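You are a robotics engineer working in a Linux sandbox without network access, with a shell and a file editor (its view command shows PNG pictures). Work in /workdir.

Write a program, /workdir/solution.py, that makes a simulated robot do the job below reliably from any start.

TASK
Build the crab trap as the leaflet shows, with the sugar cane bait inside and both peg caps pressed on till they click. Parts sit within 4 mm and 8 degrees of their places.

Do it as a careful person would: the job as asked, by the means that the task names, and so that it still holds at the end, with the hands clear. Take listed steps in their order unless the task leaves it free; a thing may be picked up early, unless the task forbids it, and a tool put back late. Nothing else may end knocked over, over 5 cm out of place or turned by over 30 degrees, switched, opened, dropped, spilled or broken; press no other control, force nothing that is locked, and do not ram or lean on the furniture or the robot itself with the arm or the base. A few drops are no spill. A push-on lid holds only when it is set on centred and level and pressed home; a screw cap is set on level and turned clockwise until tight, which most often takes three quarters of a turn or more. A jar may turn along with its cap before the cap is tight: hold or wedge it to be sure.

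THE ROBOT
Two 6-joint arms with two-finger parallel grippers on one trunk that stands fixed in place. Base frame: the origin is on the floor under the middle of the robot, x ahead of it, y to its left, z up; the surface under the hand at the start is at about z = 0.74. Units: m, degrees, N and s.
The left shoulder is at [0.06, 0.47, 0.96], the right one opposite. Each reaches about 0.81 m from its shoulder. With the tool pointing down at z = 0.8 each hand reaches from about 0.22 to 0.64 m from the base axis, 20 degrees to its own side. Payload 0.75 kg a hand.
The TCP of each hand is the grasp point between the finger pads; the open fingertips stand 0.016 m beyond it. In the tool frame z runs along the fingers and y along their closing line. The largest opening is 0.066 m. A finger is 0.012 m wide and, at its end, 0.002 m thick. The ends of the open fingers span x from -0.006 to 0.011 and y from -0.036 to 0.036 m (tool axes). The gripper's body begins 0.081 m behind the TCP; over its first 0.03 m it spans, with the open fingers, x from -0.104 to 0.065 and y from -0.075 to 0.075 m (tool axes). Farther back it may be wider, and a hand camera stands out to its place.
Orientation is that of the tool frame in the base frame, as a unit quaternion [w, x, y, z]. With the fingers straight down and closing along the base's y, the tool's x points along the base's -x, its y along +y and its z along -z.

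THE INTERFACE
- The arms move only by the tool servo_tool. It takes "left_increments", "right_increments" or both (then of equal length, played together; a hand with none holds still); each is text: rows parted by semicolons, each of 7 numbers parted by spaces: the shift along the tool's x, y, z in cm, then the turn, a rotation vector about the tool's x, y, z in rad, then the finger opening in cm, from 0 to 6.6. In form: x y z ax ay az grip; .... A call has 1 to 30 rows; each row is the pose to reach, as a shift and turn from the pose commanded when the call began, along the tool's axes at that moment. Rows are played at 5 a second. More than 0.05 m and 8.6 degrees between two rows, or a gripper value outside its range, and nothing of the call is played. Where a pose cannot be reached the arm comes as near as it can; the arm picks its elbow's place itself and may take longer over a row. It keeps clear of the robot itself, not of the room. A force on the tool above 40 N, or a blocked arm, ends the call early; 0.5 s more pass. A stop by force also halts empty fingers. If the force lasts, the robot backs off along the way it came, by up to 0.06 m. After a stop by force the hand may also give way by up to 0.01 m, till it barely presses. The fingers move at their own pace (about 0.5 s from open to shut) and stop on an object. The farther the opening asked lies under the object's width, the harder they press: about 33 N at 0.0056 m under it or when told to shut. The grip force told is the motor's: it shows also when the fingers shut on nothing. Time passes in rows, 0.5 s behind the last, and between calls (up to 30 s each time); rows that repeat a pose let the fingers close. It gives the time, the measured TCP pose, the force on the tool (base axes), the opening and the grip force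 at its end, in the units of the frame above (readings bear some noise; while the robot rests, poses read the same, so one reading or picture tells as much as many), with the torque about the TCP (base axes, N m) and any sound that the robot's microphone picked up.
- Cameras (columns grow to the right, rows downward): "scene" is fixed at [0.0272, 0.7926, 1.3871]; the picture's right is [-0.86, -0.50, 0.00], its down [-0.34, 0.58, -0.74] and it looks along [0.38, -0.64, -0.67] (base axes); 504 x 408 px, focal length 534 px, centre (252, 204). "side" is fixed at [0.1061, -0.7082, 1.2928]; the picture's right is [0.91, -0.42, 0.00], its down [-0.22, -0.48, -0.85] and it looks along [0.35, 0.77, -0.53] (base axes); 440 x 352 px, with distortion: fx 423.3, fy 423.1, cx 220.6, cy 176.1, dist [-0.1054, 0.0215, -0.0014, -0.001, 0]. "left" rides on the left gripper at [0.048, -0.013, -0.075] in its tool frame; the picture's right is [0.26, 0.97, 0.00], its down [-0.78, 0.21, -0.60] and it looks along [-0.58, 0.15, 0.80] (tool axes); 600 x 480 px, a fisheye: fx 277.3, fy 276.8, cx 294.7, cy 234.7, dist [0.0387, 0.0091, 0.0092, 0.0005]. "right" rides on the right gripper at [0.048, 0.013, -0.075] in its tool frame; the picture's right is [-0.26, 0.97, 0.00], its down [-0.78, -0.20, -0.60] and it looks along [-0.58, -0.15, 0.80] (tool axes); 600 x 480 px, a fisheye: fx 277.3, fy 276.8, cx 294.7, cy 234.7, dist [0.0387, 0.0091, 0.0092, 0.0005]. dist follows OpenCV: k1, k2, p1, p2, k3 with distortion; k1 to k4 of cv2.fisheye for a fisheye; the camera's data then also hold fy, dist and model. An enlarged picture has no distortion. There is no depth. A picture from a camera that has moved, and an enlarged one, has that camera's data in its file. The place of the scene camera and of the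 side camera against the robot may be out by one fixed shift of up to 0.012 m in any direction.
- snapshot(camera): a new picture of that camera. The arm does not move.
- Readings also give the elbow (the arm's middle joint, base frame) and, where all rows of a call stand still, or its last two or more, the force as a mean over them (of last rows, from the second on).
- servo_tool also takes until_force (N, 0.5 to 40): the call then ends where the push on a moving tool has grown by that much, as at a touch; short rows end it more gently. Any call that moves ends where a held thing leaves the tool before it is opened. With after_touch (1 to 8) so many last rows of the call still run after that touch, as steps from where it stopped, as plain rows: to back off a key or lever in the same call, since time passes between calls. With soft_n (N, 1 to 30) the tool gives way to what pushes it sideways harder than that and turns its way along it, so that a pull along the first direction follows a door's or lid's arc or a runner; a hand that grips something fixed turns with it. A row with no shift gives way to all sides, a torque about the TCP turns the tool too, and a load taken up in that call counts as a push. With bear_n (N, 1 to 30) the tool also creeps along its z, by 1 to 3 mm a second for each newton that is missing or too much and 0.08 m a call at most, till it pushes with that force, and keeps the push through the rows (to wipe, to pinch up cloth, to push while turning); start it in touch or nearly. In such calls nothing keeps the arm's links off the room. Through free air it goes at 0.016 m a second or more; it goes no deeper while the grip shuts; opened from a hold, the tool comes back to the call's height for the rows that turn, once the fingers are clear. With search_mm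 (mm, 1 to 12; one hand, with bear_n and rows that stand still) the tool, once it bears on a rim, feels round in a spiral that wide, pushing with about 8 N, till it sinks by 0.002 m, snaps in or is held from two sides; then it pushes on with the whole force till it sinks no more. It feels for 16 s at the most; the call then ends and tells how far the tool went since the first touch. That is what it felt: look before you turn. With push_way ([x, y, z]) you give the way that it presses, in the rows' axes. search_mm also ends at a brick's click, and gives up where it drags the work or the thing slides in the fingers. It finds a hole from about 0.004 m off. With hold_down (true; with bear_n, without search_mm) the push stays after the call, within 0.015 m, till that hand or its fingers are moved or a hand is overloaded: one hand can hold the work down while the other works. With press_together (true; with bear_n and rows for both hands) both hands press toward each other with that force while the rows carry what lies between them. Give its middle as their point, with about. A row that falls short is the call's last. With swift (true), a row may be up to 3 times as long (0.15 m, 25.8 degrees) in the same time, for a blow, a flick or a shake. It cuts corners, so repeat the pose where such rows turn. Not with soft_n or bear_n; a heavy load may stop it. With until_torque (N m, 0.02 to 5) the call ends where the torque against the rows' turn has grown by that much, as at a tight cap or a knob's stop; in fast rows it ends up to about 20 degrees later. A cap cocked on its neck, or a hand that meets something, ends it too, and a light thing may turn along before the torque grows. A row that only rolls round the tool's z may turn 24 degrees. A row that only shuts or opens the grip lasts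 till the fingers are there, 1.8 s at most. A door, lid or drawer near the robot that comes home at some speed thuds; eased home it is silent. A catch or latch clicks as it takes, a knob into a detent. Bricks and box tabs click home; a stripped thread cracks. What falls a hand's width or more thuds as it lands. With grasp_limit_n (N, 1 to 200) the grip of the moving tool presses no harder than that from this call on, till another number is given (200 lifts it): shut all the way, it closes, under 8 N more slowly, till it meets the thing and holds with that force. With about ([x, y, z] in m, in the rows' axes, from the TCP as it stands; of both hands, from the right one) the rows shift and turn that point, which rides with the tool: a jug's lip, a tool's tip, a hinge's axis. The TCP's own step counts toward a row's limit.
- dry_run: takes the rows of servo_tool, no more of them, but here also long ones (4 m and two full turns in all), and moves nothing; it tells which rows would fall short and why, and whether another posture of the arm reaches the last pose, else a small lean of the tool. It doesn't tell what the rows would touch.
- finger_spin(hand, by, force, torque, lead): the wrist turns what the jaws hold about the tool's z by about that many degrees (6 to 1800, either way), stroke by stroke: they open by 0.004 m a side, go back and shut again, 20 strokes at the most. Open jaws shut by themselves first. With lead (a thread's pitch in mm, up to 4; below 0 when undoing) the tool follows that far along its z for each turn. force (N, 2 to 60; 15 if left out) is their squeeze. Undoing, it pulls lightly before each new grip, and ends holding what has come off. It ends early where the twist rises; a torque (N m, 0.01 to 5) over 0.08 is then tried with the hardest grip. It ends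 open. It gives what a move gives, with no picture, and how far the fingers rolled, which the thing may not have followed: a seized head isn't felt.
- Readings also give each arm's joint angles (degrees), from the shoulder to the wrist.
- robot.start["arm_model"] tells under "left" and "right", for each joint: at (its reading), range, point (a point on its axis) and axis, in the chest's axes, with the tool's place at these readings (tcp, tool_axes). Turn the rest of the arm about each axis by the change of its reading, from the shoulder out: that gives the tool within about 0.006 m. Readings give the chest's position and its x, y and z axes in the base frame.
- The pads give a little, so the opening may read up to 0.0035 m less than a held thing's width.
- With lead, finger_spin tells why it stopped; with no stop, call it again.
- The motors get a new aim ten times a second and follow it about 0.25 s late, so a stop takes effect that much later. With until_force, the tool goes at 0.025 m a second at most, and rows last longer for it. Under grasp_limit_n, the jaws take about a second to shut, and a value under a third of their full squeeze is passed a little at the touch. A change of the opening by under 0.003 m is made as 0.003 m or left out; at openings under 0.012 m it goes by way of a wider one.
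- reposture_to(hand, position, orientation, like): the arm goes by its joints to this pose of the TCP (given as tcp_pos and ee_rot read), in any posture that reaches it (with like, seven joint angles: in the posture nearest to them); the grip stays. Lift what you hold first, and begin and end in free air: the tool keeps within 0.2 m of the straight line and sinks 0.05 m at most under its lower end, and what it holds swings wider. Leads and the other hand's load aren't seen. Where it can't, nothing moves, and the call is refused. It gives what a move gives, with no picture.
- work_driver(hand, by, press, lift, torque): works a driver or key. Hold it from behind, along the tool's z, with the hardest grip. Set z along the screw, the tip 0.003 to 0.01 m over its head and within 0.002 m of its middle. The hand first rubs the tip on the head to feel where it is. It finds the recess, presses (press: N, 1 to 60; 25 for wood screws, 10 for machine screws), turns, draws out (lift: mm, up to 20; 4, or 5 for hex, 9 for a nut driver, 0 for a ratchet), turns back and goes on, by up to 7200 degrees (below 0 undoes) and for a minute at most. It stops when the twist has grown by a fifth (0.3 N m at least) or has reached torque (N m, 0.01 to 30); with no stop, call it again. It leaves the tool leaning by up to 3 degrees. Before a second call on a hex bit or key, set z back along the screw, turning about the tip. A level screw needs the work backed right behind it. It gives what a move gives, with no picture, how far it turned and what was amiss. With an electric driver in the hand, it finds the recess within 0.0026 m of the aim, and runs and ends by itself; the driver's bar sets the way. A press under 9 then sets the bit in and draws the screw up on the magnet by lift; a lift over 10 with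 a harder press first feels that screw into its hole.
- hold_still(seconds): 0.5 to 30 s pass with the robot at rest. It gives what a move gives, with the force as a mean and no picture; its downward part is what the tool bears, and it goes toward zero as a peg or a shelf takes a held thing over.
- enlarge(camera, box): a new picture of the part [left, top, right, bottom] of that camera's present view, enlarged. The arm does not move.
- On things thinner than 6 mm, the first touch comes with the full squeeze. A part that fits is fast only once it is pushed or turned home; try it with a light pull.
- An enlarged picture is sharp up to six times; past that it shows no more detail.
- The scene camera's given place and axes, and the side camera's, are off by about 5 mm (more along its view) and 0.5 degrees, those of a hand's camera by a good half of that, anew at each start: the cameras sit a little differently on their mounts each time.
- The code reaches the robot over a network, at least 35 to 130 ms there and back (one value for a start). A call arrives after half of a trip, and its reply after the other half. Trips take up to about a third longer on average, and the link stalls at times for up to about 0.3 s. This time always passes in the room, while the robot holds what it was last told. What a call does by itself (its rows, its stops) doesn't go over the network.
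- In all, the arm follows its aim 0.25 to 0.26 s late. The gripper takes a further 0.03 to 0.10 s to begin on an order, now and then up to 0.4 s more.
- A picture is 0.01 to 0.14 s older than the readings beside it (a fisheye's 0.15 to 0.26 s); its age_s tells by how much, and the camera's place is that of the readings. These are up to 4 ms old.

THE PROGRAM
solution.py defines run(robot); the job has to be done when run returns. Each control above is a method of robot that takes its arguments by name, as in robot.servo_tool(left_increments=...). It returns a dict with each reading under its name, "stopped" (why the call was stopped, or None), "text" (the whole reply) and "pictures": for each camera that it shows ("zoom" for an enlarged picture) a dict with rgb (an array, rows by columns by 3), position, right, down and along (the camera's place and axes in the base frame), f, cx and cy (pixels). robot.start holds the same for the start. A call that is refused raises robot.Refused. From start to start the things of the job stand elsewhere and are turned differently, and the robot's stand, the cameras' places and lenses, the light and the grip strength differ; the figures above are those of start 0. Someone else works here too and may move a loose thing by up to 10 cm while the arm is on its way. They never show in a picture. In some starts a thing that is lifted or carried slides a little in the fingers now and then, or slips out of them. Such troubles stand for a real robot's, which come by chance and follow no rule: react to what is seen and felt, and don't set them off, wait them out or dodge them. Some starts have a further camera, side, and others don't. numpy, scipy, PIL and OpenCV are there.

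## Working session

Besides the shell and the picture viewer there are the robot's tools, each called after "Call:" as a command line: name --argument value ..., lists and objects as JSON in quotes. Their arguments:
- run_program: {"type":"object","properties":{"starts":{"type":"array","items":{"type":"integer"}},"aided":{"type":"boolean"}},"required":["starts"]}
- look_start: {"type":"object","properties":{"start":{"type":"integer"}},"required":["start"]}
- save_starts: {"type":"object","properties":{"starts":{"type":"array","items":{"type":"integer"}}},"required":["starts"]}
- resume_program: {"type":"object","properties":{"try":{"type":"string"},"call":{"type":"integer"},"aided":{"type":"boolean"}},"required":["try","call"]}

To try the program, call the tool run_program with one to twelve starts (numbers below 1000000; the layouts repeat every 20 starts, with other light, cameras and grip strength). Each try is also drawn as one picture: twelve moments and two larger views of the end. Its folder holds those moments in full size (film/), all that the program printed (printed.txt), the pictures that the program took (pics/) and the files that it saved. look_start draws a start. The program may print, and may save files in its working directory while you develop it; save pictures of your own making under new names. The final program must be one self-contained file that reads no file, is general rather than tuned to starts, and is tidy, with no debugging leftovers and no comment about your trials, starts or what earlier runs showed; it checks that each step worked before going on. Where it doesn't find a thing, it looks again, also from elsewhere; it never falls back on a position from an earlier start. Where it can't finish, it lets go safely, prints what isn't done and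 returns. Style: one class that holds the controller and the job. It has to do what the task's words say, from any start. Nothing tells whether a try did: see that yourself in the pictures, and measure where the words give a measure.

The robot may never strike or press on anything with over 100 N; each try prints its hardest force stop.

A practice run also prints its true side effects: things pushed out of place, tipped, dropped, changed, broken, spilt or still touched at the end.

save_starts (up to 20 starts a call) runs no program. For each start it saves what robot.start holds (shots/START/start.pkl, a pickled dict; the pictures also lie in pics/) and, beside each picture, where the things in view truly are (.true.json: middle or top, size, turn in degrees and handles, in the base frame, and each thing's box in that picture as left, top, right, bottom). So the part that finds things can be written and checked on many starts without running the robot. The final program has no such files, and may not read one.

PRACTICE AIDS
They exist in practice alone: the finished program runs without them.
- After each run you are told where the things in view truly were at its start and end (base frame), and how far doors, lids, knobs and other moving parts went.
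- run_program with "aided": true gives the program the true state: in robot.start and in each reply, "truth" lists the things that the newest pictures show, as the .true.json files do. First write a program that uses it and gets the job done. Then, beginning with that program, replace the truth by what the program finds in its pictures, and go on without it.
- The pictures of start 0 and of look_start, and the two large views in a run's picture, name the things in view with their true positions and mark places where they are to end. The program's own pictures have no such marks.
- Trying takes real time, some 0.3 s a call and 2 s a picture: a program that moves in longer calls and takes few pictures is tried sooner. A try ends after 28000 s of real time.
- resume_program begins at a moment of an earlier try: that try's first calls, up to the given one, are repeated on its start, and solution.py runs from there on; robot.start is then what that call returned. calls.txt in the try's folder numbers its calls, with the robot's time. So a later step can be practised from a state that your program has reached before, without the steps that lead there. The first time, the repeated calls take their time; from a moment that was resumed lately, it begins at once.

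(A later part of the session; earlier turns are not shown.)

```bash
cd /workdir; cat src/d_find.py src/e_motion.py
```

```text
    # ---- Finding ----

    def heights(self, things):
        """A map of the bench in the tray's axes: how high a part would stand at each place.

        Where there is no standing, off the bench or on another part, it is very high.
        """
        tray, corner = self.all("tray")[0].pose, BENCH[::2]
        heights = np.zeros((np.diff(BENCH)[::-2] / MAP_CELL).astype(int), np.float32)
        blocks = [(tray, box, 999) for box in NEIGHBOURS] + [(shift(), PLATFORM.boxes[0], 999)]
        blocks += [(self.where(thing), box, box[5] if thing.kind in STANDS else 999)
                   for thing in things for box in thing.shape.bounds]
        for pose, box, height in sorted(blocks, key=lambda block: block[2]):
            cells = (apply(inverse(tray) @ pose, corners(box))[:, :2] - corner) / MAP_CELL
            cv2.fillConvexPoly(heights, cv2.convexHull(np.round(cells).astype(np.int32)), height)
        heights[[0, -1]] = heights[:, [0, -1]] = 999
        return heights

    def on_map(self, values, points):
        """A map's values under these points."""
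        local = apply(inverse(self.all("tray")[0].pose), points)
        return pixel_values(values, (local[..., :2] - BENCH[::2]) / MAP_CELL)

    @staticmethod
    def stances(thing):
        """The ways that a thing can stand or lie on a spot."""
        spins = range(0, 360, 5)
        if thing.kind in STANDS:
            spins = range(-120, -59, 5)
        elif thing.kind in SMALL:
            spins = (0,) if thing.kind in ROUND else range(0, 180, 15)
        found = list(turn("z", spins))
        if thing.kind in SMALL:
            found += list(turn("z", range(0, 360, 15)) @ thing.shape.lying)
        return np.array(found)

    def places(self, view, thing):
        """Poses in which a thing could be, where the picture shows its colour."""
        kind, shape = thing.kind, thing.shape
        holders = self.all("rack" if kind in PLATES else "tray")
        if kind in PLATES or kind == "stick":
            slots = itertools.product(range(-80, 81, 4), RACK_SLOTS) if kind in PLATES else [(0, 0)]
            poses = level(holders[0].pose, TABLE) @ np.array([shift(*slot) for slot in slots])
        else:
            step = 4.0 if min(shape.size[:2]) < 30 else 8.0
            spots = np.mgrid[180:700:step, -600:700:step, TABLE:TABLE + 1].reshape(3, -1).T
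            pixels = self.pixels(view, spots + (0, 0, 45 if kind == "rack" else 12))
            colours = pixel_values(view.paints, pixels)[:, np.unique(shape.coats)]
            spots, stances = spots[colours.max(1) > 0.5], self.stances(thing)
            poses = np.tile(stances, (len(spots), 1, 1))
            poses[:, :3, 3] += np.repeat(spots, len(stances), axis=0)
        return poses

    def grounded(self, thing, poses):
        """Those poses that are clear of other parts, raised onto the stand under them."""
        if thing.kind == "tray":
            return poses
        reach = np.maximum(thing.shape.size / 2 - 7, 0) * (thing.kind != "stick")
        foot = thing.shape.middle + np.linspace((-1, 0, 0), (1, 0, 0), 25) * reach
        heights = self.heights(other for other in self.things
                               if other is not thing and not other.parent)
        heights[:int(OVERHANG / MAP_CELL) + 3] = 999
        under = self.on_map(heights, apply(poses, foot)).max(1)
        poses[:, 2, 3] += under
        return poses[under < (19 if thing.kind == "lever" else 11)]

    def colouring(self, view, shape, poses, count):
        """How well a shape's colours show inside it, and not round it, at each pose."""
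        local = (inverse(self.where(view.arm.camera)) @ poses).astype(np.float32)
        inside, outside = (project(view, apply(local, points[:count]))
                           for points in (shape.inner, shape.outer))
        return (pixel_values(view.paints, inside, shape.coats[:count]).mean(1)
                - 0.5 * pixel_values(view.paints, outside, shape.paint).mean(1))

    def likely_places(self, view, thing, within):
        """The few poses whose colours match best, no two of them alike."""
        shape, poses = thing.shape, self.places(view, thing)
        if within:
            away = apply(poses, shape.middle) - apply(self.where(thing), shape.middle)
            poses = poses[length(away[:, :2]) < within]
        near = length(poses[:, :3, 3] - self.where(view.arm.camera)[:3, 3]) < 560
        poses = self.grounded(thing, poses[near])
        for count, keep in ((12, 4000), (70, 600)):
            score = self.colouring(view, shape, poses, count)
            poses = poses[np.argsort(-score)[:min(keep, (score > 0.15).sum())]]
        marks = apply(poses, corners(np.c_[-shape.size, shape.size] / 2) + shape.middle)
        left, found = np.ones(len(poses), bool), []
        while left.any() and len(found) < 8:
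            found.append(left.argmax())
            left &= length(marks - marks[found[-1]]).max(1) > 10 + 0.06 * length(shape.size)
        return [*poses[found], *poses[~lies(poses)][:2]]

    def whole(self, thing, fit):
        """Whether enough of a thing is in sight to tell how it stands."""
        return fit.shown > (0.55 if len(self.group(thing)) < 3 else 0.25) * len(thing.shape.inner)

    def merit(self, view, thing, fit):
        return fit.edges + 0.3 * self.colouring(view, thing.shape, fit.pose[None], 70)[0]

    def other_stances(self, view, thing, place):
        """Poses that could be mistaken for this one."""
        middle = apply(place, thing.shape.middle)
        if thing.kind in ("frame", "roof", "lever"):
            return [shift(*middle) @ turn("z", 180) @ shift(*-middle) @ place]
        sight = middle - self.where(view.arm.camera)[:3, 3]
        if thing.kind not in SMALL or length(sight) > 330:
            return []
        poses = self.stances(thing)[::2]
        rise = TABLE + apply(poses, thing.shape.middle)[:, 2] - middle[2]
        poses[:, :3, 3] += (middle + np.outer(rise, sight / sight[2])) * (1, 1, 0) + (0, 0, TABLE)
        return self.grounded(thing, poses)

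    def spot(self, view, thing, within=None):
        """The best fit of a thing in the picture, anywhere or near its last place, or None.

        From afar a small part is rather taken to stand than to lie. A fit that is not quite
        good enough is a hint where to look more closely, and counts for more when seen again.
        """
        fits = []

        def weigh(poses, spin_doubt):
            for pose in poses:
                link = self.sensitivity(view.arm.camera, pose[:3, 3])
                prior = link @ self.covariance @ link.T + self.spread((3, 3, 0, 0, 0, spin_doubt))
                fit = self.fit(view, self.group(thing), pose, prior)
                if fit and self.convincing(fit) and self.whole(thing, fit):
                    fit.merit = self.merit(view, thing, fit) - lies(pose) * 2 / fit.count
                    spin = turn("z", np.degrees(difference(fit.pose, pose)[5]))
                    fit.place = shift(*fit.pose[:2, 3]) @ spin @ shift(*-pose[:2, 3]) @ pose
                    fits.append(fit)
            fits.sort(key=lambda fit: -fit.merit)

        weigh(self.likely_places(view, thing, within), 4)
        if not fits:
            return None
        weigh(self.other_stances(view, thing, fits[0].place), 8)
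        self.note("spot", view, thing, fits)
        middle = apply(fits[0].place, thing.shape.middle)
        again = any(length(middle - point) < 15 for point in self.inspected)
        margin = fits[0].merit + 0.07 * again - 0.7 - 0.85 / np.sqrt(fits[0].count)
        if margin > 0:
            self.hints.pop(thing.kind, None)
            return fits[0]
        if margin > -0.18 and not within:
            self.hints[thing.kind] = middle
        return None

    def adopt(self, view, thing, found):
        """Forgets where a thing was and takes it to be where it was spotted."""
        spins = turn("z", ALIKE[thing.kind])
        if lies(found.place):
            spins = np.array([shift(), thing.shape.reversed if thing.kind == "bait" else shift()])
        spin = spins[((found.place @ spins) * thing.pose)[:, :3, :3].sum((1, 2)).argmax()]
        self.attach(thing, None, found.place @ spin, (50, 50, 0.05, 0.02, 0.02, 15))
        link = self.link(view, thing)
        prior = link @ self.covariance @ link.T
        fit = self.fit(view, self.group(thing), thing.pose, prior, found.pose @ spin)
        if fit:
            self.learn(link, fit)

    def review(self, view, thing):
        """Spots a loose thing afresh, and tells whether that gave a better pose for it."""
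        link = self.link(view, thing)
        kept = self.fit(view, self.group(thing), thing.pose, link @ self.covariance @ link.T)
        if kept is None or not self.whole(thing, kept):
            return False
        sound = self.convincing(kept)
        found = self.spot(view, thing, 35 if sound else 130)
        if not found or sound and found.merit < self.merit(view, thing, kept) + 0.025:
            return False
        self.note("review", thing.kind, difference(found.place, thing.pose), found.merit)
        self.adopt(view, thing, found)
        return True

    def shows_hole(self, view, thing):
        """Whether the picture shows a hole in what is taken to be a round part's top."""
        pose, top = self.where(thing), thing.shape.size[2]
        sight = unit(self.where(view.arm.camera)[:3, 3] - apply(pose, (0, 0, top)))
        points = np.vstack([circle(0, 0, radius, top, 12)[0] for radius in (1.2, 7.5)])
        pixels = self.pixels(view, apply(pose, points))
        if sight @ pose[:3, 2] < 0.5 or not pixel_values(view.clear, pixels).all():
            return False
        middle, ring = np.median(pixel_values(view.image, pixels).sum(1).reshape(2, -1), axis=1)
        self.note("hole", middle, ring)
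        return middle < 0.65 * ring

    def missing(self):
        """The kinds of the things that are yet to be found."""
        return [kind for i, kind in enumerate(KIT) if KIT[:i].count(kind) >= len(self.all(kind))]

    def discover(self, view):
        """Seeks in a picture all that is missing."""
        for kind in self.missing():
            if kind != "tray" and not self.all("rack" if kind in PLATES else "tray"):
                continue
            shape = self.shapes["stocked rack" if kind == "rack" else kind]
            found = self.spot(view, Node(kind=kind, shape=shape))
            if found:
                thing = self.new_thing(kind, found.place)
                thing.shape = shape
                self.adopt(view, thing, found)
                thing.shape = self.shapes[kind]

    def look(self, arm, *sought):
        """Takes a picture and refines every thing in it; tells of the sought ones what it found."""
        return self.study(self.view(arm), sought)

    def study(self, view, sought=(), afresh=()):
        """Tracks all things, and spots afresh those that are amiss and those asked for."""
        trap, found = self.trap(), {}
        if len(trap) > 1:
            found[trap[0]] = self.track(view, trap, trap[0] in sought)
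        for thing in sorted(self.things, key=lambda thing: -length(thing.shape.size)):
            found.setdefault(thing, self.track(view, [thing], thing in sought and thing not in found))
        for thing, seen in found.items():
            loose = not thing.parent and thing.kind not in STANDS
            if loose and (seen is False or thing in afresh) and self.review(view, thing):
                found[thing] = True
        self.note("look", view)
        return [found[thing] for thing in sought]

    def lookout(self, point, distance, tilt, spin=0):
        """Yields a picture of a point from about this distance and direction, if within reach."""
        table = np.array(list(itertools.product(
            range(-30, 21, 10), range(-60, 61, 15), (1.2, 1.0, 0.85, 0.7))))
        poses = turn("z", spin + table[:, 1]) @ turn("y", -tilt - table[:, 0]) @ DOWN
        sight = CAMERA + np.outer(distance * table[:, 2], (-0.15, 0, 0.99))
        poses[:, :3, 3] = point - np.einsum("nij,nj->ni", poses[:, :3, :3], sight)
        blind = hidden(PLATFORM, apply(poses, CAMERA), np.array([point[0] - 18, point[1], TABLE]))
        costs = (((table - (0, 0, 1)) / (10, 25, 0.15)) ** 2).sum(1) + 50 * blind + np.array([
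            self.strain(arm, poses, 0) + 15 * bool(arm.held)
            + self.crowding(clearance(poses, self.balls(arm), self.obstacles(arm.held)) - 25)
            for arm in self.arms])
        if np.isfinite(costs.min()):
            which, best = np.unravel_index(costs.argmin(), costs.shape)
            self.make_way(self.arms[which])
            self.travel(self.arms[which], poses[best], None if self.arms[which].held else 66)
            yield self.view(self.arms[which])

    def tour(self, lost=None):
        """Pictures of the bench from one place after another, first of where a thing was."""
        self.hints, self.inspected = {}, []
        if lost:
            point = apply(self.where(lost), lost.shape.middle)
            for distance, tilt in ((330, 8), (400, 25)):
                yield from self.lookout((*point[:2], TABLE), distance, tilt)
        for number, (x, y, distance, tilt) in enumerate(LOOKOUTS):
            while self.hints and (lost or number > 2):
                kind, point = self.hints.popitem()
                if sum(length(point - other) < 30 for other in self.inspected) < 2:
                    self.inspected.append(point)
                    yield from self.lookout(point, 220 + 0.6 * length(self.shapes[kind].size),
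                                            *self.random.uniform((0, -40), (20, 40)))
            tray = self.all("tray")[0].pose if self.all("tray") else FIRST_GLANCE
            yield from self.lookout(apply(tray, (x, y, 0)), distance, tilt)

    def survey(self):
        """Looks along the bench until every part is found."""
        for _ in range(2):
            for number, view in enumerate(self.tour()):
                known = list(self.things)
                for thing, seen in zip(known, self.study(view, known, known)):
                    if seen is False and thing.kind in SMALL:
                        self.things.remove(thing)
                self.discover(view)
                self.note("survey", view)
                if number >= 2 and not self.missing():
                    return
        raise Trouble("not found: " + ", ".join(self.missing()))

    def seek(self, thing):
        """Looks for a thing that was not where it was thought to be."""
        for view in self.tour(thing):
            if self.study(view, [thing], [thing])[0]:
                return
            found = self.spot(view, thing)
            if found:
                return self.adopt(view, thing, found)
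        raise Trouble(f"the {thing.kind} is nowhere to be seen")

    # ---- Moving ----

    @staticmethod
    def commanded(arm, q):
        """The pose to command for these true joint angles, given the joints' sag and friction."""
        frames = joint_frames(arm.hand, q)
        elbow, hand = (apply(inverse(frames[0]), point)[0]
                       for point in (frames[2][:3, 3], apply(frames[5], (0, 0, 80))))
        sag = np.array([0, 0.00195 * hand + 0.0012 * elbow, 0.00195 * (hand - elbow), 0, 0, 0])
        friction = (0.29, 0.22, 0.2, 0.14, 0.15, 0.3) + 0.42 * abs(sag)
        return tool_pose(arm.hand, q - arm.offsets - sag + friction * arm.slide)

    def anchor(self, arm):
        """Holds the tool where it is, in free air, by a command whose pose is known."""
        if not arm.anchored:
            arm.command = self.commanded(arm, arm.q + arm.offsets)
            rotation = np.roll(Rotation.from_matrix(arm.command[:3, :3]).as_quat(), 1)
            try:
                self.read(self.robot.reposture_to(
                    hand=arm.hand, position=(arm.command[:3, 3] / 1000).tolist(),
                    orientation=rotation.tolist()))
                arm.anchored = True
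            except self.robot.Refused:
                arm.command = tool_pose(arm.hand, arm.q)

    def send(self, arm, commands, opening=None):
        """Plays commanded poses, at most 30, and gives the reply."""
        arm.opening = arm.opening if opening is None else float(np.clip(opening, 0, 66))
        rows = []
        for step in inverse(arm.command) @ np.array(commands):
            row = np.r_[difference(step, shift()) * (0.1, 0.1, 0.1, 1, 1, 1), arm.opening / 10]
            rows.append(" ".join(f"{value:.5f}" for value in row))
        reply = self.robot.servo_tool(**{arm.hand + "_increments": "; ".join(rows)})
        self.read(reply)
        arm.command = commands[-1]
        if reply["stopped"]:
            arm.command, arm.anchored = tool_pose(arm.hand, arm.q), False
        return reply

    def follow(self, arm, path, opening=None, rest=0):
        """Leads the joints along true joint angles, a row each, against their friction."""
        commands, last = [arm.command], arm.q + arm.offsets
        for q in path:
            push = np.clip((q - last) / 0.12, -1, 1)
            arm.slide, last = push + (1 - abs(push)) * 0.7 * arm.slide, q
            goal = self.commanded(arm, q)
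            step = difference(goal, commands[-1])
            parts = int(max(length(step[:3]) / 48, length(step[3:]) / 0.146)) + 1
            commands += list(between(commands[-1], goal, parts + 1)[1:])
        commands = commands[1:] + commands[-1:] * rest
        for first in range(0, len(commands), 30):
            stopped = self.send(arm, commands[first:first + 30], opening)["stopped"]
            if stopped:
                raise Trouble(f"the {arm.hand} arm was stopped: {stopped}")

    @staticmethod
    def paced(arm, path, pace):
        """A dense joint path cut into rows of at most pace mm, the last ones shorter."""
        poses = tool_pose(arm.hand, path)
        turns = Rotation.from_matrix(poses[1:, :3, :3] @ np.swapaxes(poses[:-1, :3, :3], 1, 2))
        rows = np.maximum(length(np.diff(poses[:, :3, 3], axis=0)) / pace, turns.magnitude() / 0.13)
        rows = np.r_[0, np.cumsum(rows + 1e-9)]
        ease = min(1.0, rows[-1] / 3)
        marks = np.linspace(0, rows[-1] - ease, int(rows[-1] - ease) + 2)[1:]
        marks = np.r_[marks, rows[-1] - ease / 3, rows[-1]] if ease > 0.5 else np.r_[rows[-1]]
        return np.stack([np.interp(marks, rows, angles) for angles in path.T], axis=1)

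    def angles(self, arm, poses):
        """True joint angles that bring the tool to these poses."""
        q = joint_angles(arm.hand, poses @ inverse(arm.tool.pose))
        if np.isnan(q).any():
            raise Trouble(f"the {arm.hand} arm does not reach there")
        return q

    def glide(self, arm, goal, pace=15.0, opening=None, rest=0):
        """Moves the tool straight to a pose."""
        path = self.angles(arm, between(self.where(arm.tool), goal, 12))
        self.follow(arm, self.paced(arm, path, pace), opening, rest)

    def settle(self, arm, goal, across=1.5, height=2.0, tries=4):
        """Corrects the tool's place until it is near enough to a pose."""
        for _ in range(tries):
            error = difference(goal, self.where(arm.tool))
            if length(error[:2]) < across and abs(error[2]) < height:
                return
            self.follow(arm, [self.angles(arm, goal)])

    def grip(self, arm, opening, rest=1):
        self.send(arm, [arm.command] * (1 + rest), opening)

    def surroundings(self):
        """The robot's stand, the table and what else must be kept off."""
        found = [(shift(), np.vstack([PLATFORM.boxes, TABLE_BOX]))]
        for tray in self.all("tray"):
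            found.append((tray.pose, np.array(NEIGHBOURS)))
            for (y0, z0), (y1, z1), x0, x1 in LEAFLETS:
                slope = turn("x", np.degrees(np.arctan2(z1 - z0, y1 - y0)))
                found.append((tray.pose @ shift(0, y0, z0) @ slope,
                              np.array([(x0, x1, 0, np.hypot(y1 - y0, z1 - z0), -3, 3)])))
        return found

    def solids(self, things):
        return [(self.where(thing), thing.shape.bounds) for thing in things]

    def obstacles(self, *without):
        return self.surroundings() + self.solids(t for t in self.things if t not in without)

    def raised(self, arm, pose, height):
        """Joint angles with the tool at this height, drawn toward the shoulder as far as needed."""
        inward = unit((SHOULDERS[arm.hand] - pose[:3, 3]) * (1, 1, 0))
        lifted = [shift(*inward[:2] * pull, max(0, height - pose[2, 3])) @ pose
                  for pull in range(0, 200, 10)]
        q = joint_angles(arm.hand, np.array(lifted))
        return q[np.argmax(q[:, 2] > 24)]

    @staticmethod
    def balls(arm, opening=0):
        """The hand and its load as balls in tool axes."""
        balls = hand_balls(max(arm.width, opening))
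        if arm.held:
            load = arm.held.shape.balls
            balls = np.vstack([balls, np.c_[apply(arm.held.pose, load[:, :3]), load[:, 3]]])
        return balls

    def free_way(self, arm, goal, balls):
        """Joint angles at the corners of a way to a pose that keeps the balls off everything."""
        start, first, last = self.where(arm.tool), arm.q + arm.offsets, self.angles(arm, goal)
        obstacles = self.obstacles(arm.held)
        ends = clearance(np.array([start, goal]), balls, obstacles)

        def shortfall(bends):
            path = np.vstack([np.linspace(a, b, 12) for a, b in zip(bends, bends[1:])])
            poses = tool_pose(arm.hand, path)
            gone = np.r_[0, np.cumsum(length(np.diff(poses[:, :3, 3], axis=0)))]
            wanted = np.minimum(*(np.minimum(28, gap + 0.2 * np.maximum(way - 25, 0))
                                  for gap, way in zip(ends, (gone, gone[-1] - gone))))
            return np.maximum(wanted - clearance(poses, balls, obstacles), 0)

        options = [np.array([first, last])]
        for lift in range(40, 241, 40):
            height = min(start[2, 3], goal[2, 3]) + lift
            options.append(np.array([first, self.raised(arm, start, height),
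                                     self.raised(arm, goal, height), last]))
        best, least = None, np.full(1, np.inf)
        for attempt in range(400):
            if attempt < len(options):
                bends = options[attempt]
            else:
                bends = np.linspace(first, last, 4) if len(best) == 2 else best.copy()
                bends = bends if len(bends) == 5 else np.insert(bends, 2, bends[1:3].mean(0), 0)
                bends[self.random.integers(1, 4)] += self.random.normal(
                    0, self.random.choice((0.3, 1, 2)) * np.array((4, 4, 6, 6, 8, 10)))
                if not reachable(bends[1:-1] + (0, 0, 5, 0, 0, 0)).all():
                    continue
            lack = least if np.isnan(bends).any() else shortfall(bends)
            if length(lack) + lack.max() < length(least) + least.max():
                best, least = bends, lack
            if least.max() < 3:
                break
        self.note("travel", arm, attempt, least.max(), ends)
        if least.max() > 15:
            raise Trouble(f"the {arm.hand} arm has no free way")
        return best

    def travel(self, arm, goal, opening=None, rest=2):
        """Takes the tool to a pose by a way that keeps it and its load off everything."""
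        self.anchor(arm)
        bends = self.free_way(arm, goal, self.balls(arm, opening or 0))
        legs = [self.paced(arm, np.linspace(a, b, 14), 34.0) for a, b in zip(bends, bends[1:])]
        self.follow(arm, np.vstack(legs), opening, rest)

    def make_way(self, arm):
        """Parks every arm but this one at its own side."""
        for other in self.arms:
            park = shift(*SHOULDERS[other.hand] + (230, 0, 120)) @ DOWN
            if other is not arm and length(difference(park, self.where(other.tool))[:3]) > 60:
                self.travel(other, park, rest=0)
```

```bash
cd /workdir; cat src/f_plan.py src/g_frame.py
```

```text
    # ---- Planning ----

    @staticmethod
    def grips(thing):
        """Ways to hold a thing: poses of the tool in its axes, to take it and once it is lifted.

        A lying part is taken with the camera facing its top.
        """
        kind = thing.kind
        spins = range(0, 360, 90 if kind == "frame" else 15 if kind in ROUND else 180)
        tilts = range(-45, 46, 15 if kind in ROUND else 5)
        x, y, z, spin, tilt, lean = np.array([
            (*place, *angles) for place in GRIPS[kind][1]
            for angles in itertools.product(spins, tilts, LEANS.get(kind, (0,)))], float).T
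        base, finger = turn("z", spin) @ DOWN, turn("y", tilt) @ shift(*-PAD)
        base[:, :3, 3] = np.c_[x, y, z]
        cost = ((tilt + 5) / 18) ** 2 + (lean / 5) ** 2
        if lies(thing.pose):
            cost[tilt > 0] = np.inf
        elif kind == "board":
            cost += ((tilt - x * np.cos(np.radians(spin)) - 58) / 35) ** 2
        elif kind != "frame":
            cost += (x / 20) ** 2 + 0.5 * (z != z[0])
        return SimpleNamespace(taking=base @ turn("x", lean) @ finger, holding=base @ finger,
                               tilt=tilt, cost=cost, width=GRIPS[kind][0], spins=ALIKE[kind])

    @staticmethod
    def lying_grips(thing, by_ends):
        """Ways to hold a lying part from above, which serve only to lay it down elsewhere."""
        spin, tilt = np.mgrid[90 * by_ends:360:180, -30:31:10].reshape(2, -1)
        poses = (inverse(thing.shape.lying) @ shift(z=thing.shape.size[0] / 2 + 1) @ turn("z", spin)
                 @ DOWN @ turn("y", tilt) @ shift(*-PAD))
        return SimpleNamespace(taking=poses, holding=poses, tilt=tilt, cost=(tilt / 18) ** 2,
                               width=thing.shape.size[1 + by_ends], spins=(0,))

    @staticmethod
    def strain(arm, poses, *lifts):
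        """A cost for working at these poses and as much above them; infinite out of reach."""
        q = np.array([joint_angles(arm.hand, shift(z=lift) @ poses) for lift in lifts])
        cost = (np.maximum(45 - q[..., 2], 0) / 14) ** 2 + (q[..., 5] / 150) ** 2
        return np.where(reachable(q), cost, np.inf).max(0)

    @staticmethod
    def crowding(gaps, least=1.0):
        """A cost for working with so little room."""
        return np.where(gaps > least, 3 * np.exp(-np.maximum(gaps, 0) / 6), np.inf)

    def taking_costs(self, thing, grips, without=()):
        """For each arm, the cost of taking a thing by each grip where it now stands."""
        tools = self.where(thing) @ grips.taking
        strains = np.array([self.strain(arm, tools, 0, 28) for arm in self.arms])
        some = np.isfinite(strains).any(0)
        balls, obstacles = hand_balls(grips.width + 18), self.obstacles(thing, *without)
        gaps = np.minimum.reduce([
            clearance(tools[some], balls, obstacles),
            clearance(shift(z=25) @ tools[some], balls, obstacles),
            clearance(tools[some], balls, self.solids([thing])) + 3])
        strains[:, some] += self.crowding(gaps) + grips.cost[some]
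        return strains

    def ways(self, thing, grips, seats, built, without=()):
        """Every way to take a loose part and to hold it at one of the seats, the cheapest first.

        A part that lies or is hard to take may first be stood somewhere better.
        """
        kind, found = thing.kind, []
        direct = self.taking_costs(thing, grips, without)
        relay = kind in SMALL + ("lever",) and thing.relays < 6
        if relay and lies(thing.pose):
            direct[:], detour = np.inf, 9
        else:
            detour = 8 + direct.min() / 4 if relay else np.inf
        for arm, own in zip(self.arms, direct):
            costs = np.minimum(own, grips.cost + detour)
            order = np.argsort(costs)[:np.isfinite(costs).sum()]
            if len(grips.spins) > 2:
                order = order[np.unique(grips.tilt[order], return_index=True)[1]]
            for index, seat, spin in itertools.product(order[:120], seats, turn("z", grips.spins)):
                found.append(SimpleNamespace(
                    arm=arm, thing=thing, grip=grips.taking[index], hold=grips.holding[index],
                    width=grips.width, seat=seat @ spin, cost=costs[index],
                    relay=costs[index] < own[index]))
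        if found:
            tools = np.array([way.seat @ way.hold for way in found])
            room = self.crowding(clearance(tools, hand_balls(grips.width + 8), built))
            for way, tool, extra in zip(found, tools, room):
                way.tool = tool
                way.cost += extra + 0.7 * (kind == "board" and tool[0, 0] < 0)
        return sorted((way for way in found if np.isfinite(way.cost)), key=lambda way: way.cost)

    def fitting_costs(self, ways, lead, frames):
        """The whole cost of each way with the frame at each of these poses."""
        costs = np.full((len(frames), len(ways)), np.inf)
        for arm in self.arms:
            own = [i for i, way in enumerate(ways) if way.arm is arm]
            if own:
                tools = frames[:, None] @ np.array([ways[i].tool for i in own])
                costs[:, own] = self.strain(arm, tools, 0, lead) + [ways[i].cost for i in own]
        return costs

    def loose(self, kind):
        return [thing for thing in self.all(kind) if not thing.fitted]

    def free_seats(self, kind):
        taken = [thing.seat[:3, 3] for thing in self.all(kind) if thing.fitted]
        return [seat for seat in SEATS[kind]
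                if all(length(seat[:3, 3] - place) > 5 for place in taken)]

    def built(self):
        """The trap as obstacles in the frame's axes."""
        frame, *parts = self.trap()
        return [(shift(), frame.shape.bounds)] + [(part.pose, part.shape.bounds) for part in parts]

    def best_way(self, kind):
        """The best way to fit a part with the frame where it is, or None."""
        frame, lead, best = self.all("frame")[0], GATES[kind][0].rim + 12, []
        for thing in self.loose(kind):
            ways = self.ways(thing, self.grips(thing), self.free_seats(kind), self.built())
            costs = self.fitting_costs(ways, lead, frame.pose[None])[0]
            some = np.flatnonzero(np.isfinite(costs))
            if len(some):
                tools = frame.pose @ np.array([ways[i].tool for i in some])
                balls = hand_balls(ways[0].width + 8)
                obstacles = self.obstacles(thing, *self.trap())
                costs[some] += self.crowding(np.minimum.reduce(
                    [clearance(shift(z=lift) @ tools, balls, obstacles)
                     for lift in (0, lead / 2, lead + 10)]), 4.0)
                best.append(ways[costs.argmin()])
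                vars(best[-1]).update(cost=costs.min(), base=frame, gates=GATES[kind])
        return self.cheapest(best)

    @staticmethod
    def cheapest(ways):
        return min((way for way in ways if np.isfinite(way.cost)),
                   key=lambda way: way.cost, default=None)

    def free_spots(self, thing, stance, route):
        """Poses on the bench where a part has room, off the frame's route, and their costs."""
        x, y, spin = np.array(list(itertools.product(
            range(*BENCH[:2], 15), range(BENCH[2] + OVERHANG + 35, BENCH[3], 15), SPOT_SPINS))).T
        spots = turn("z", spin)
        spots[:, :3, 3] = apply(level(self.all("tray")[0].pose, TABLE), np.c_[x, y, 0 * x])
        long, wide = abs(stance[:2, :3]) @ thing.shape.size / 2
        foot = np.linspace((-1, 0, 0), (1, 0, 0), 9) * (long - wide)
        gaps = self.bench_gaps(other for other in self.things if other is not thing)
        room = self.on_map(gaps, apply(spots, foot)).min(1) - wide
        if route is not None:
            room = np.minimum(room, self.frame_gap(route, spots[:, :3, 3]).min(0) - 25)
        costs = 6 * np.exp(-room / 20) + length(spots[:, :2, 3] - thing.pose[:2, 3]) / 150
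        return spots[room > 12] @ stance, costs[room > 12]

    def way_to_spot(self, thing, grips, stance, route, wanted):
        """The best way to put a part on a free spot, or None.

        Where wanted names arms and a grip, the spot suits taking the part again by these.
        """
        spots, costs = self.free_spots(thing, stance, route)
        obstacles, found = self.obstacles(thing), []

        def handling(arm, grip, opening):
            tools = spots @ grip
            cost = self.strain(arm, tools, 0, 45)
            some = np.isfinite(cost + costs)
            cost[some] += self.crowding(clearance(tools[some], hand_balls(opening), obstacles))
            return cost

        if wanted:
            later = np.min([handling(arm, wanted[1], 50) for arm in wanted[0]], axis=0)
            if thing.kind in ROUND and not lies(stance):
                later = np.repeat(later.reshape(-1, len(SPOT_SPINS)).min(1), len(SPOT_SPINS))
            costs += np.minimum(later, 25)
        for arm, own in zip(self.arms, self.taking_costs(thing, grips)):
            for index in np.argsort(own)[:min(8, np.isfinite(own).sum(), len(spots))]:
                totals = own[index] + costs + handling(arm, grips.holding[index], grips.width + 16)
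                found.append(SimpleNamespace(
                    arm=arm, thing=thing, grip=grips.taking[index], hold=grips.holding[index],
                    width=grips.width, seat=spots[totals.argmin()], cost=totals.min(),
                    base=None, gates=[OPEN_GATE]))
        return self.cheapest(found)

    def way_aside(self, thing, route=None, wanted=None):
        """The best way to stand a part on a free spot, else to lay it where it can be stood up."""
        way = self.way_to_spot(thing, self.grips(thing), shift(), route, wanted)
        slanted = shift(*GRIPS[thing.kind][1][0]) @ DOWN @ turn("y", -45) @ shift(*-PAD)
        for by_ends in range(1 + (thing.kind in ROUND)):
            if way is None and lies(thing.pose):
                way = self.way_to_spot(thing, self.lying_grips(thing, by_ends),
                                       thing.shape.lying, route, (self.arms, slanted))
        return way

    # ---- Sliding the frame within reach ----

    def bench_gaps(self, things):
        """A map of how far each place is from these things and from the bench's limits."""
        free = (self.heights(things) == 0).astype(np.uint8)
        return cv2.distanceTransform(free, cv2.DIST_L2, 5) * MAP_CELL

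    def outlook(self, steps, frames):
        """For each step, what it would cost with the frame at each of these poses."""
        built, used, filled, costs = self.built(), self.trap(), [], []
        for kind in steps:
            seat = next(seat for seat in self.free_seats(kind)
                        if not any(seat is other for other in filled))
            ways = sorted((way for thing in self.loose(kind) if thing not in used
                           for way in self.ways(thing, self.grips(thing), [seat], built, used)),
                          key=lambda way: way.cost)
            if ways:
                used.append(ways[0].thing)
                ways = [way for arm in self.arms
                        for way in self.varied(way for way in ways if way.arm is arm)]
                table = self.fitting_costs(ways, GATES[kind][0].rim + 28, frames)
                tools = frames @ np.array([way.tool for way in ways])[table.argmin(1)]
                room = clearance(tools, BODY_BALLS, self.surroundings())
                costs.append(table.min(1) + np.minimum(self.crowding(room, 10.0), 8))
            else:
                costs.append(np.zeros(len(frames)))
            filled.append(seat)
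            built.append((seat, self.shapes[kind].bounds))
        return np.array(costs)

    @staticmethod
    def varied(ways):
        """The cheapest of each group of ways that bring the wrist to about the same place."""
        groups = {}
        for way in ways:
            wrist = np.round(apply(way.tool, (0, 0, -WRIST_TO_TCP)) / 25)
            groups.setdefault((*wrist, round(heading(way.tool) / 60)), way)
        return list(groups.values())[:90]

    @staticmethod
    def frame_gap(poses, points):
        """How far points are from the frame's foot at each of these poses."""
        return length(np.maximum(abs(apply(inverse(poses), points)[..., :2]) - (125, 60), 0))

    def in_the_way(self, poses, thing, margin):
        """Whether the frame at each of these poses comes that near to a small part."""
        middle = apply(thing.pose, thing.shape.middle)
        radius = abs(thing.pose[:2, :3] * thing.shape.size).max() / 2
        return self.frame_gap(poses, middle) < radius + margin

    def frame_moves(self):
        """A grid of poses round the frame's, the room at each, and the best routes there."""
        frame = self.all("frame")[0]
        steps = np.arange(-18, 19) * 12.0
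        x, y, spin = np.meshgrid(steps, steps, np.arange(45) * 8.0, indexing="ij")
        poses = turn("z", heading(frame.pose) + spin.ravel())
        poses[:, :3, 3] = frame.pose[:3, 3] + np.c_[x.ravel(), y.ravel(), np.zeros(x.size)]
        index, start = np.arange(x.size).reshape(x.shape), np.ravel_multi_index((18, 18, 0), x.shape)
        loose = [thing for thing in self.things if thing is not frame and not thing.fitted]
        gaps = self.bench_gaps(thing for thing in loose if thing.kind not in SMALL)
        rim = np.unique(box_edges((-125, 125, -60, 60, 0, 0), 12.0)[0], axis=0)
        room = np.concatenate([self.on_map(gaps, apply(some, rim)).min(1)
                               for some in np.array_split(poses, 30)])
        free = room >= min(9, room[start])
        toll = 1 + 6 * np.exp(-room / 12) + 10 * sum(
            self.in_the_way(poses, thing, 20) for thing in loose if thing.kind in SMALL)
        links = []
        for step in itertools.product((-1, 0, 1), repeat=3):
            first, second = index.ravel(), np.roll(index, step, (0, 1, 2)).ravel()
            usable = free[first] & free[second]
            usable &= length(poses[first, :3, 3] - poses[second, :3, 3]) < 20
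            links.append(np.c_[first, second, (toll[first] + toll[second]) / 2 * length(step)][usable])
        first, second, weight = np.vstack(links).T
        graph = csr_matrix((weight, (first.astype(int), second.astype(int))), (x.size,) * 2)
        effort, before = dijkstra(graph, indices=start, return_predecessors=True)
        goals = np.isfinite(effort) & (room > 14) & (np.indices(x.shape).sum(0).ravel() % 3 == 0)
        return poses, np.union1d(np.flatnonzero(goals), [start]), effort, before

    def frame_route(self, steps):
        """The route to the place for the frame that best suits the steps that are left."""
        frame = self.all("frame")[0]
        poses, goals, effort, before = self.frame_moves()
        costs = self.outlook(steps, poses[goals])
        total = np.minimum(costs[0], 60) + np.minimum(costs[1:], 22).sum(0)
        total += 0.12 * effort[goals] + 3 * (effort[goals] > 0)
        for goal in goals[np.argsort(total)[:40]]:
            route = [goal]
            while before[route[0]] >= 0:
                route.insert(0, before[route[0]])
            frame.pose = poses[goal]
            way = self.best_way(steps[0])
            frame.pose = poses[route[0]]
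            if way and (len(route) == 1 or self.best_drag(poses[route])):
                return poses[route]
        raise Trouble("there is no place for the frame within reach")

    def best_drag(self, route):
        """The arm and grip that take the frame farthest along a route, and how many poses far."""
        frame = self.all("frame")[0]
        grips, obstacles, best = self.grips(frame), self.obstacles(*self.trap()), (np.inf, None)
        for arm, costs in zip(self.arms, self.taking_costs(frame, grips)):
            for index in np.argsort(costs)[:min(60, np.isfinite(costs).sum())]:
                tools = route @ grips.taking[index]
                along = self.strain(arm, tools, 0, 28)
                along += self.crowding(clearance(tools, hand_balls(42), obstacles), 8.0)
                spin = joint_angles(arm.hand, tools)[:, 5]
                usable = np.isfinite(along) & (abs(np.diff(spin, prepend=spin[0])) < 90)
                count = np.argmin(np.r_[usable, False])
                if count > 1:
                    cost = (costs[index] + 0.3 * along[:count].max() + 8 * (count < len(route))
                            - 2 * count + 5 * self.leverage(route[:count], grips.taking[index]))
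                    if cost < best[0]:
                        best = (cost, (arm, grips.taking[index], count))
        return best[1]

    @staticmethod
    def leverage(route, grip):
        """How hard the bench's friction twists a grip along a route, as an arm in 100 mm."""
        steps = inverse(route[:-1]) @ route[1:]
        x, y, spin = steps[:, 0, 3], steps[:, 1, 3], 75 * steps[:, 1, 0]
        twist = (75 * spin - grip[0, 3] * y + grip[1, 3] * x) / (length(np.c_[x, y, spin]) + 1e-9)
        return abs(twist).mean() / 100

    def drag(self, arm, grip, route):
        """Takes the frame by a post and slides it along a route, with a look at every stretch.

        It lets go early where the post twists in the fingers, and gives the poses that are left.
        """
        frame = self.all("frame")[0]
        self.close_on(arm, frame, grip, GRIPS["frame"][0])
        first = hold = inverse(frame.pose) @ self.where(arm.tool)
        lag = 4.0
        try:
            while len(route) > 1:
                tools = np.r_[frame.pose[None], route[1:3]] @ hold
                route, goal = route[len(tools) - 1:], tools[-1, :3, 3].copy()
                ahead = unit(goal - tools[-2, :3, 3])
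                tools[-1, :3, 3] += lag * ahead
                self.follow(arm, self.paced(arm, self.angles(arm, tools), 7.0), rest=1)
                lag = np.clip(lag + 0.7 * ahead @ (goal - self.where(arm.tool)[:3, 3]), 0, 14)
                self.attach(frame, None, level(self.where(arm.tool) @ inverse(hold), TABLE),
                            (2, 2, 0.05, 0.02, 0.02, 4), self.where(arm.tool)[:3, 3])
                seen = self.look(arm, frame)[0]
                hold = inverse(frame.pose) @ self.where(arm.tool)
                hold[2, 3] = first[2, 3]
                self.note("dragged", arm, route[0], hold, first)
                if seen is False or self.astray(frame.pose, route[0]) > 28:
                    break
                if abs(heading(hold @ inverse(first))) > 9:
                    break
        finally:
            self.let_go(arm)
            self.doubt(frame, (2, 2, 0, 0, 0, 2))
            self.withdraw(arm, 50)
        self.confirm(arm, frame)
        return len(route)

    @staticmethod
    def astray(pose, goal):
        """How far the frame's farthest corner is from where it should be."""
        foot = corners((-125, 125, -60, 60, 0, 0))
        return length(apply(pose, foot) - apply(goal, foot)).max()

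    def slide_frame(self, steps):
        """Slides the frame to where the next step, and as many as may be, can be done."""
        frame, route = self.all("frame")[0], None
        for _ in range(12):
            if route is None or len(route) == 1 or self.astray(frame.pose, route[0]) > 20:
                route = self.frame_route(steps)
                self.note("route", len(route), route[-1][:2, 3], heading(route[-1]))
                if len(route) == 1:
                    return
            route[0] = frame.pose
            for thing in self.things:
                small = thing.kind in SMALL and not thing.fitted
                if small and self.in_the_way(route[1:], thing, 12).any():
                    self.set_aside(thing, route=route)
            choice = self.best_drag(route)
            if choice is None:
                route = None
                continue
            arm, grip, count = choice
            route = route[count - self.drag(arm, grip, route[:count]):]
            if len(route) == 1 and self.astray(frame.pose, route[0]) < 14 and self.best_way(steps[0]):
                return
        raise Trouble("the frame does not come within reach")
```

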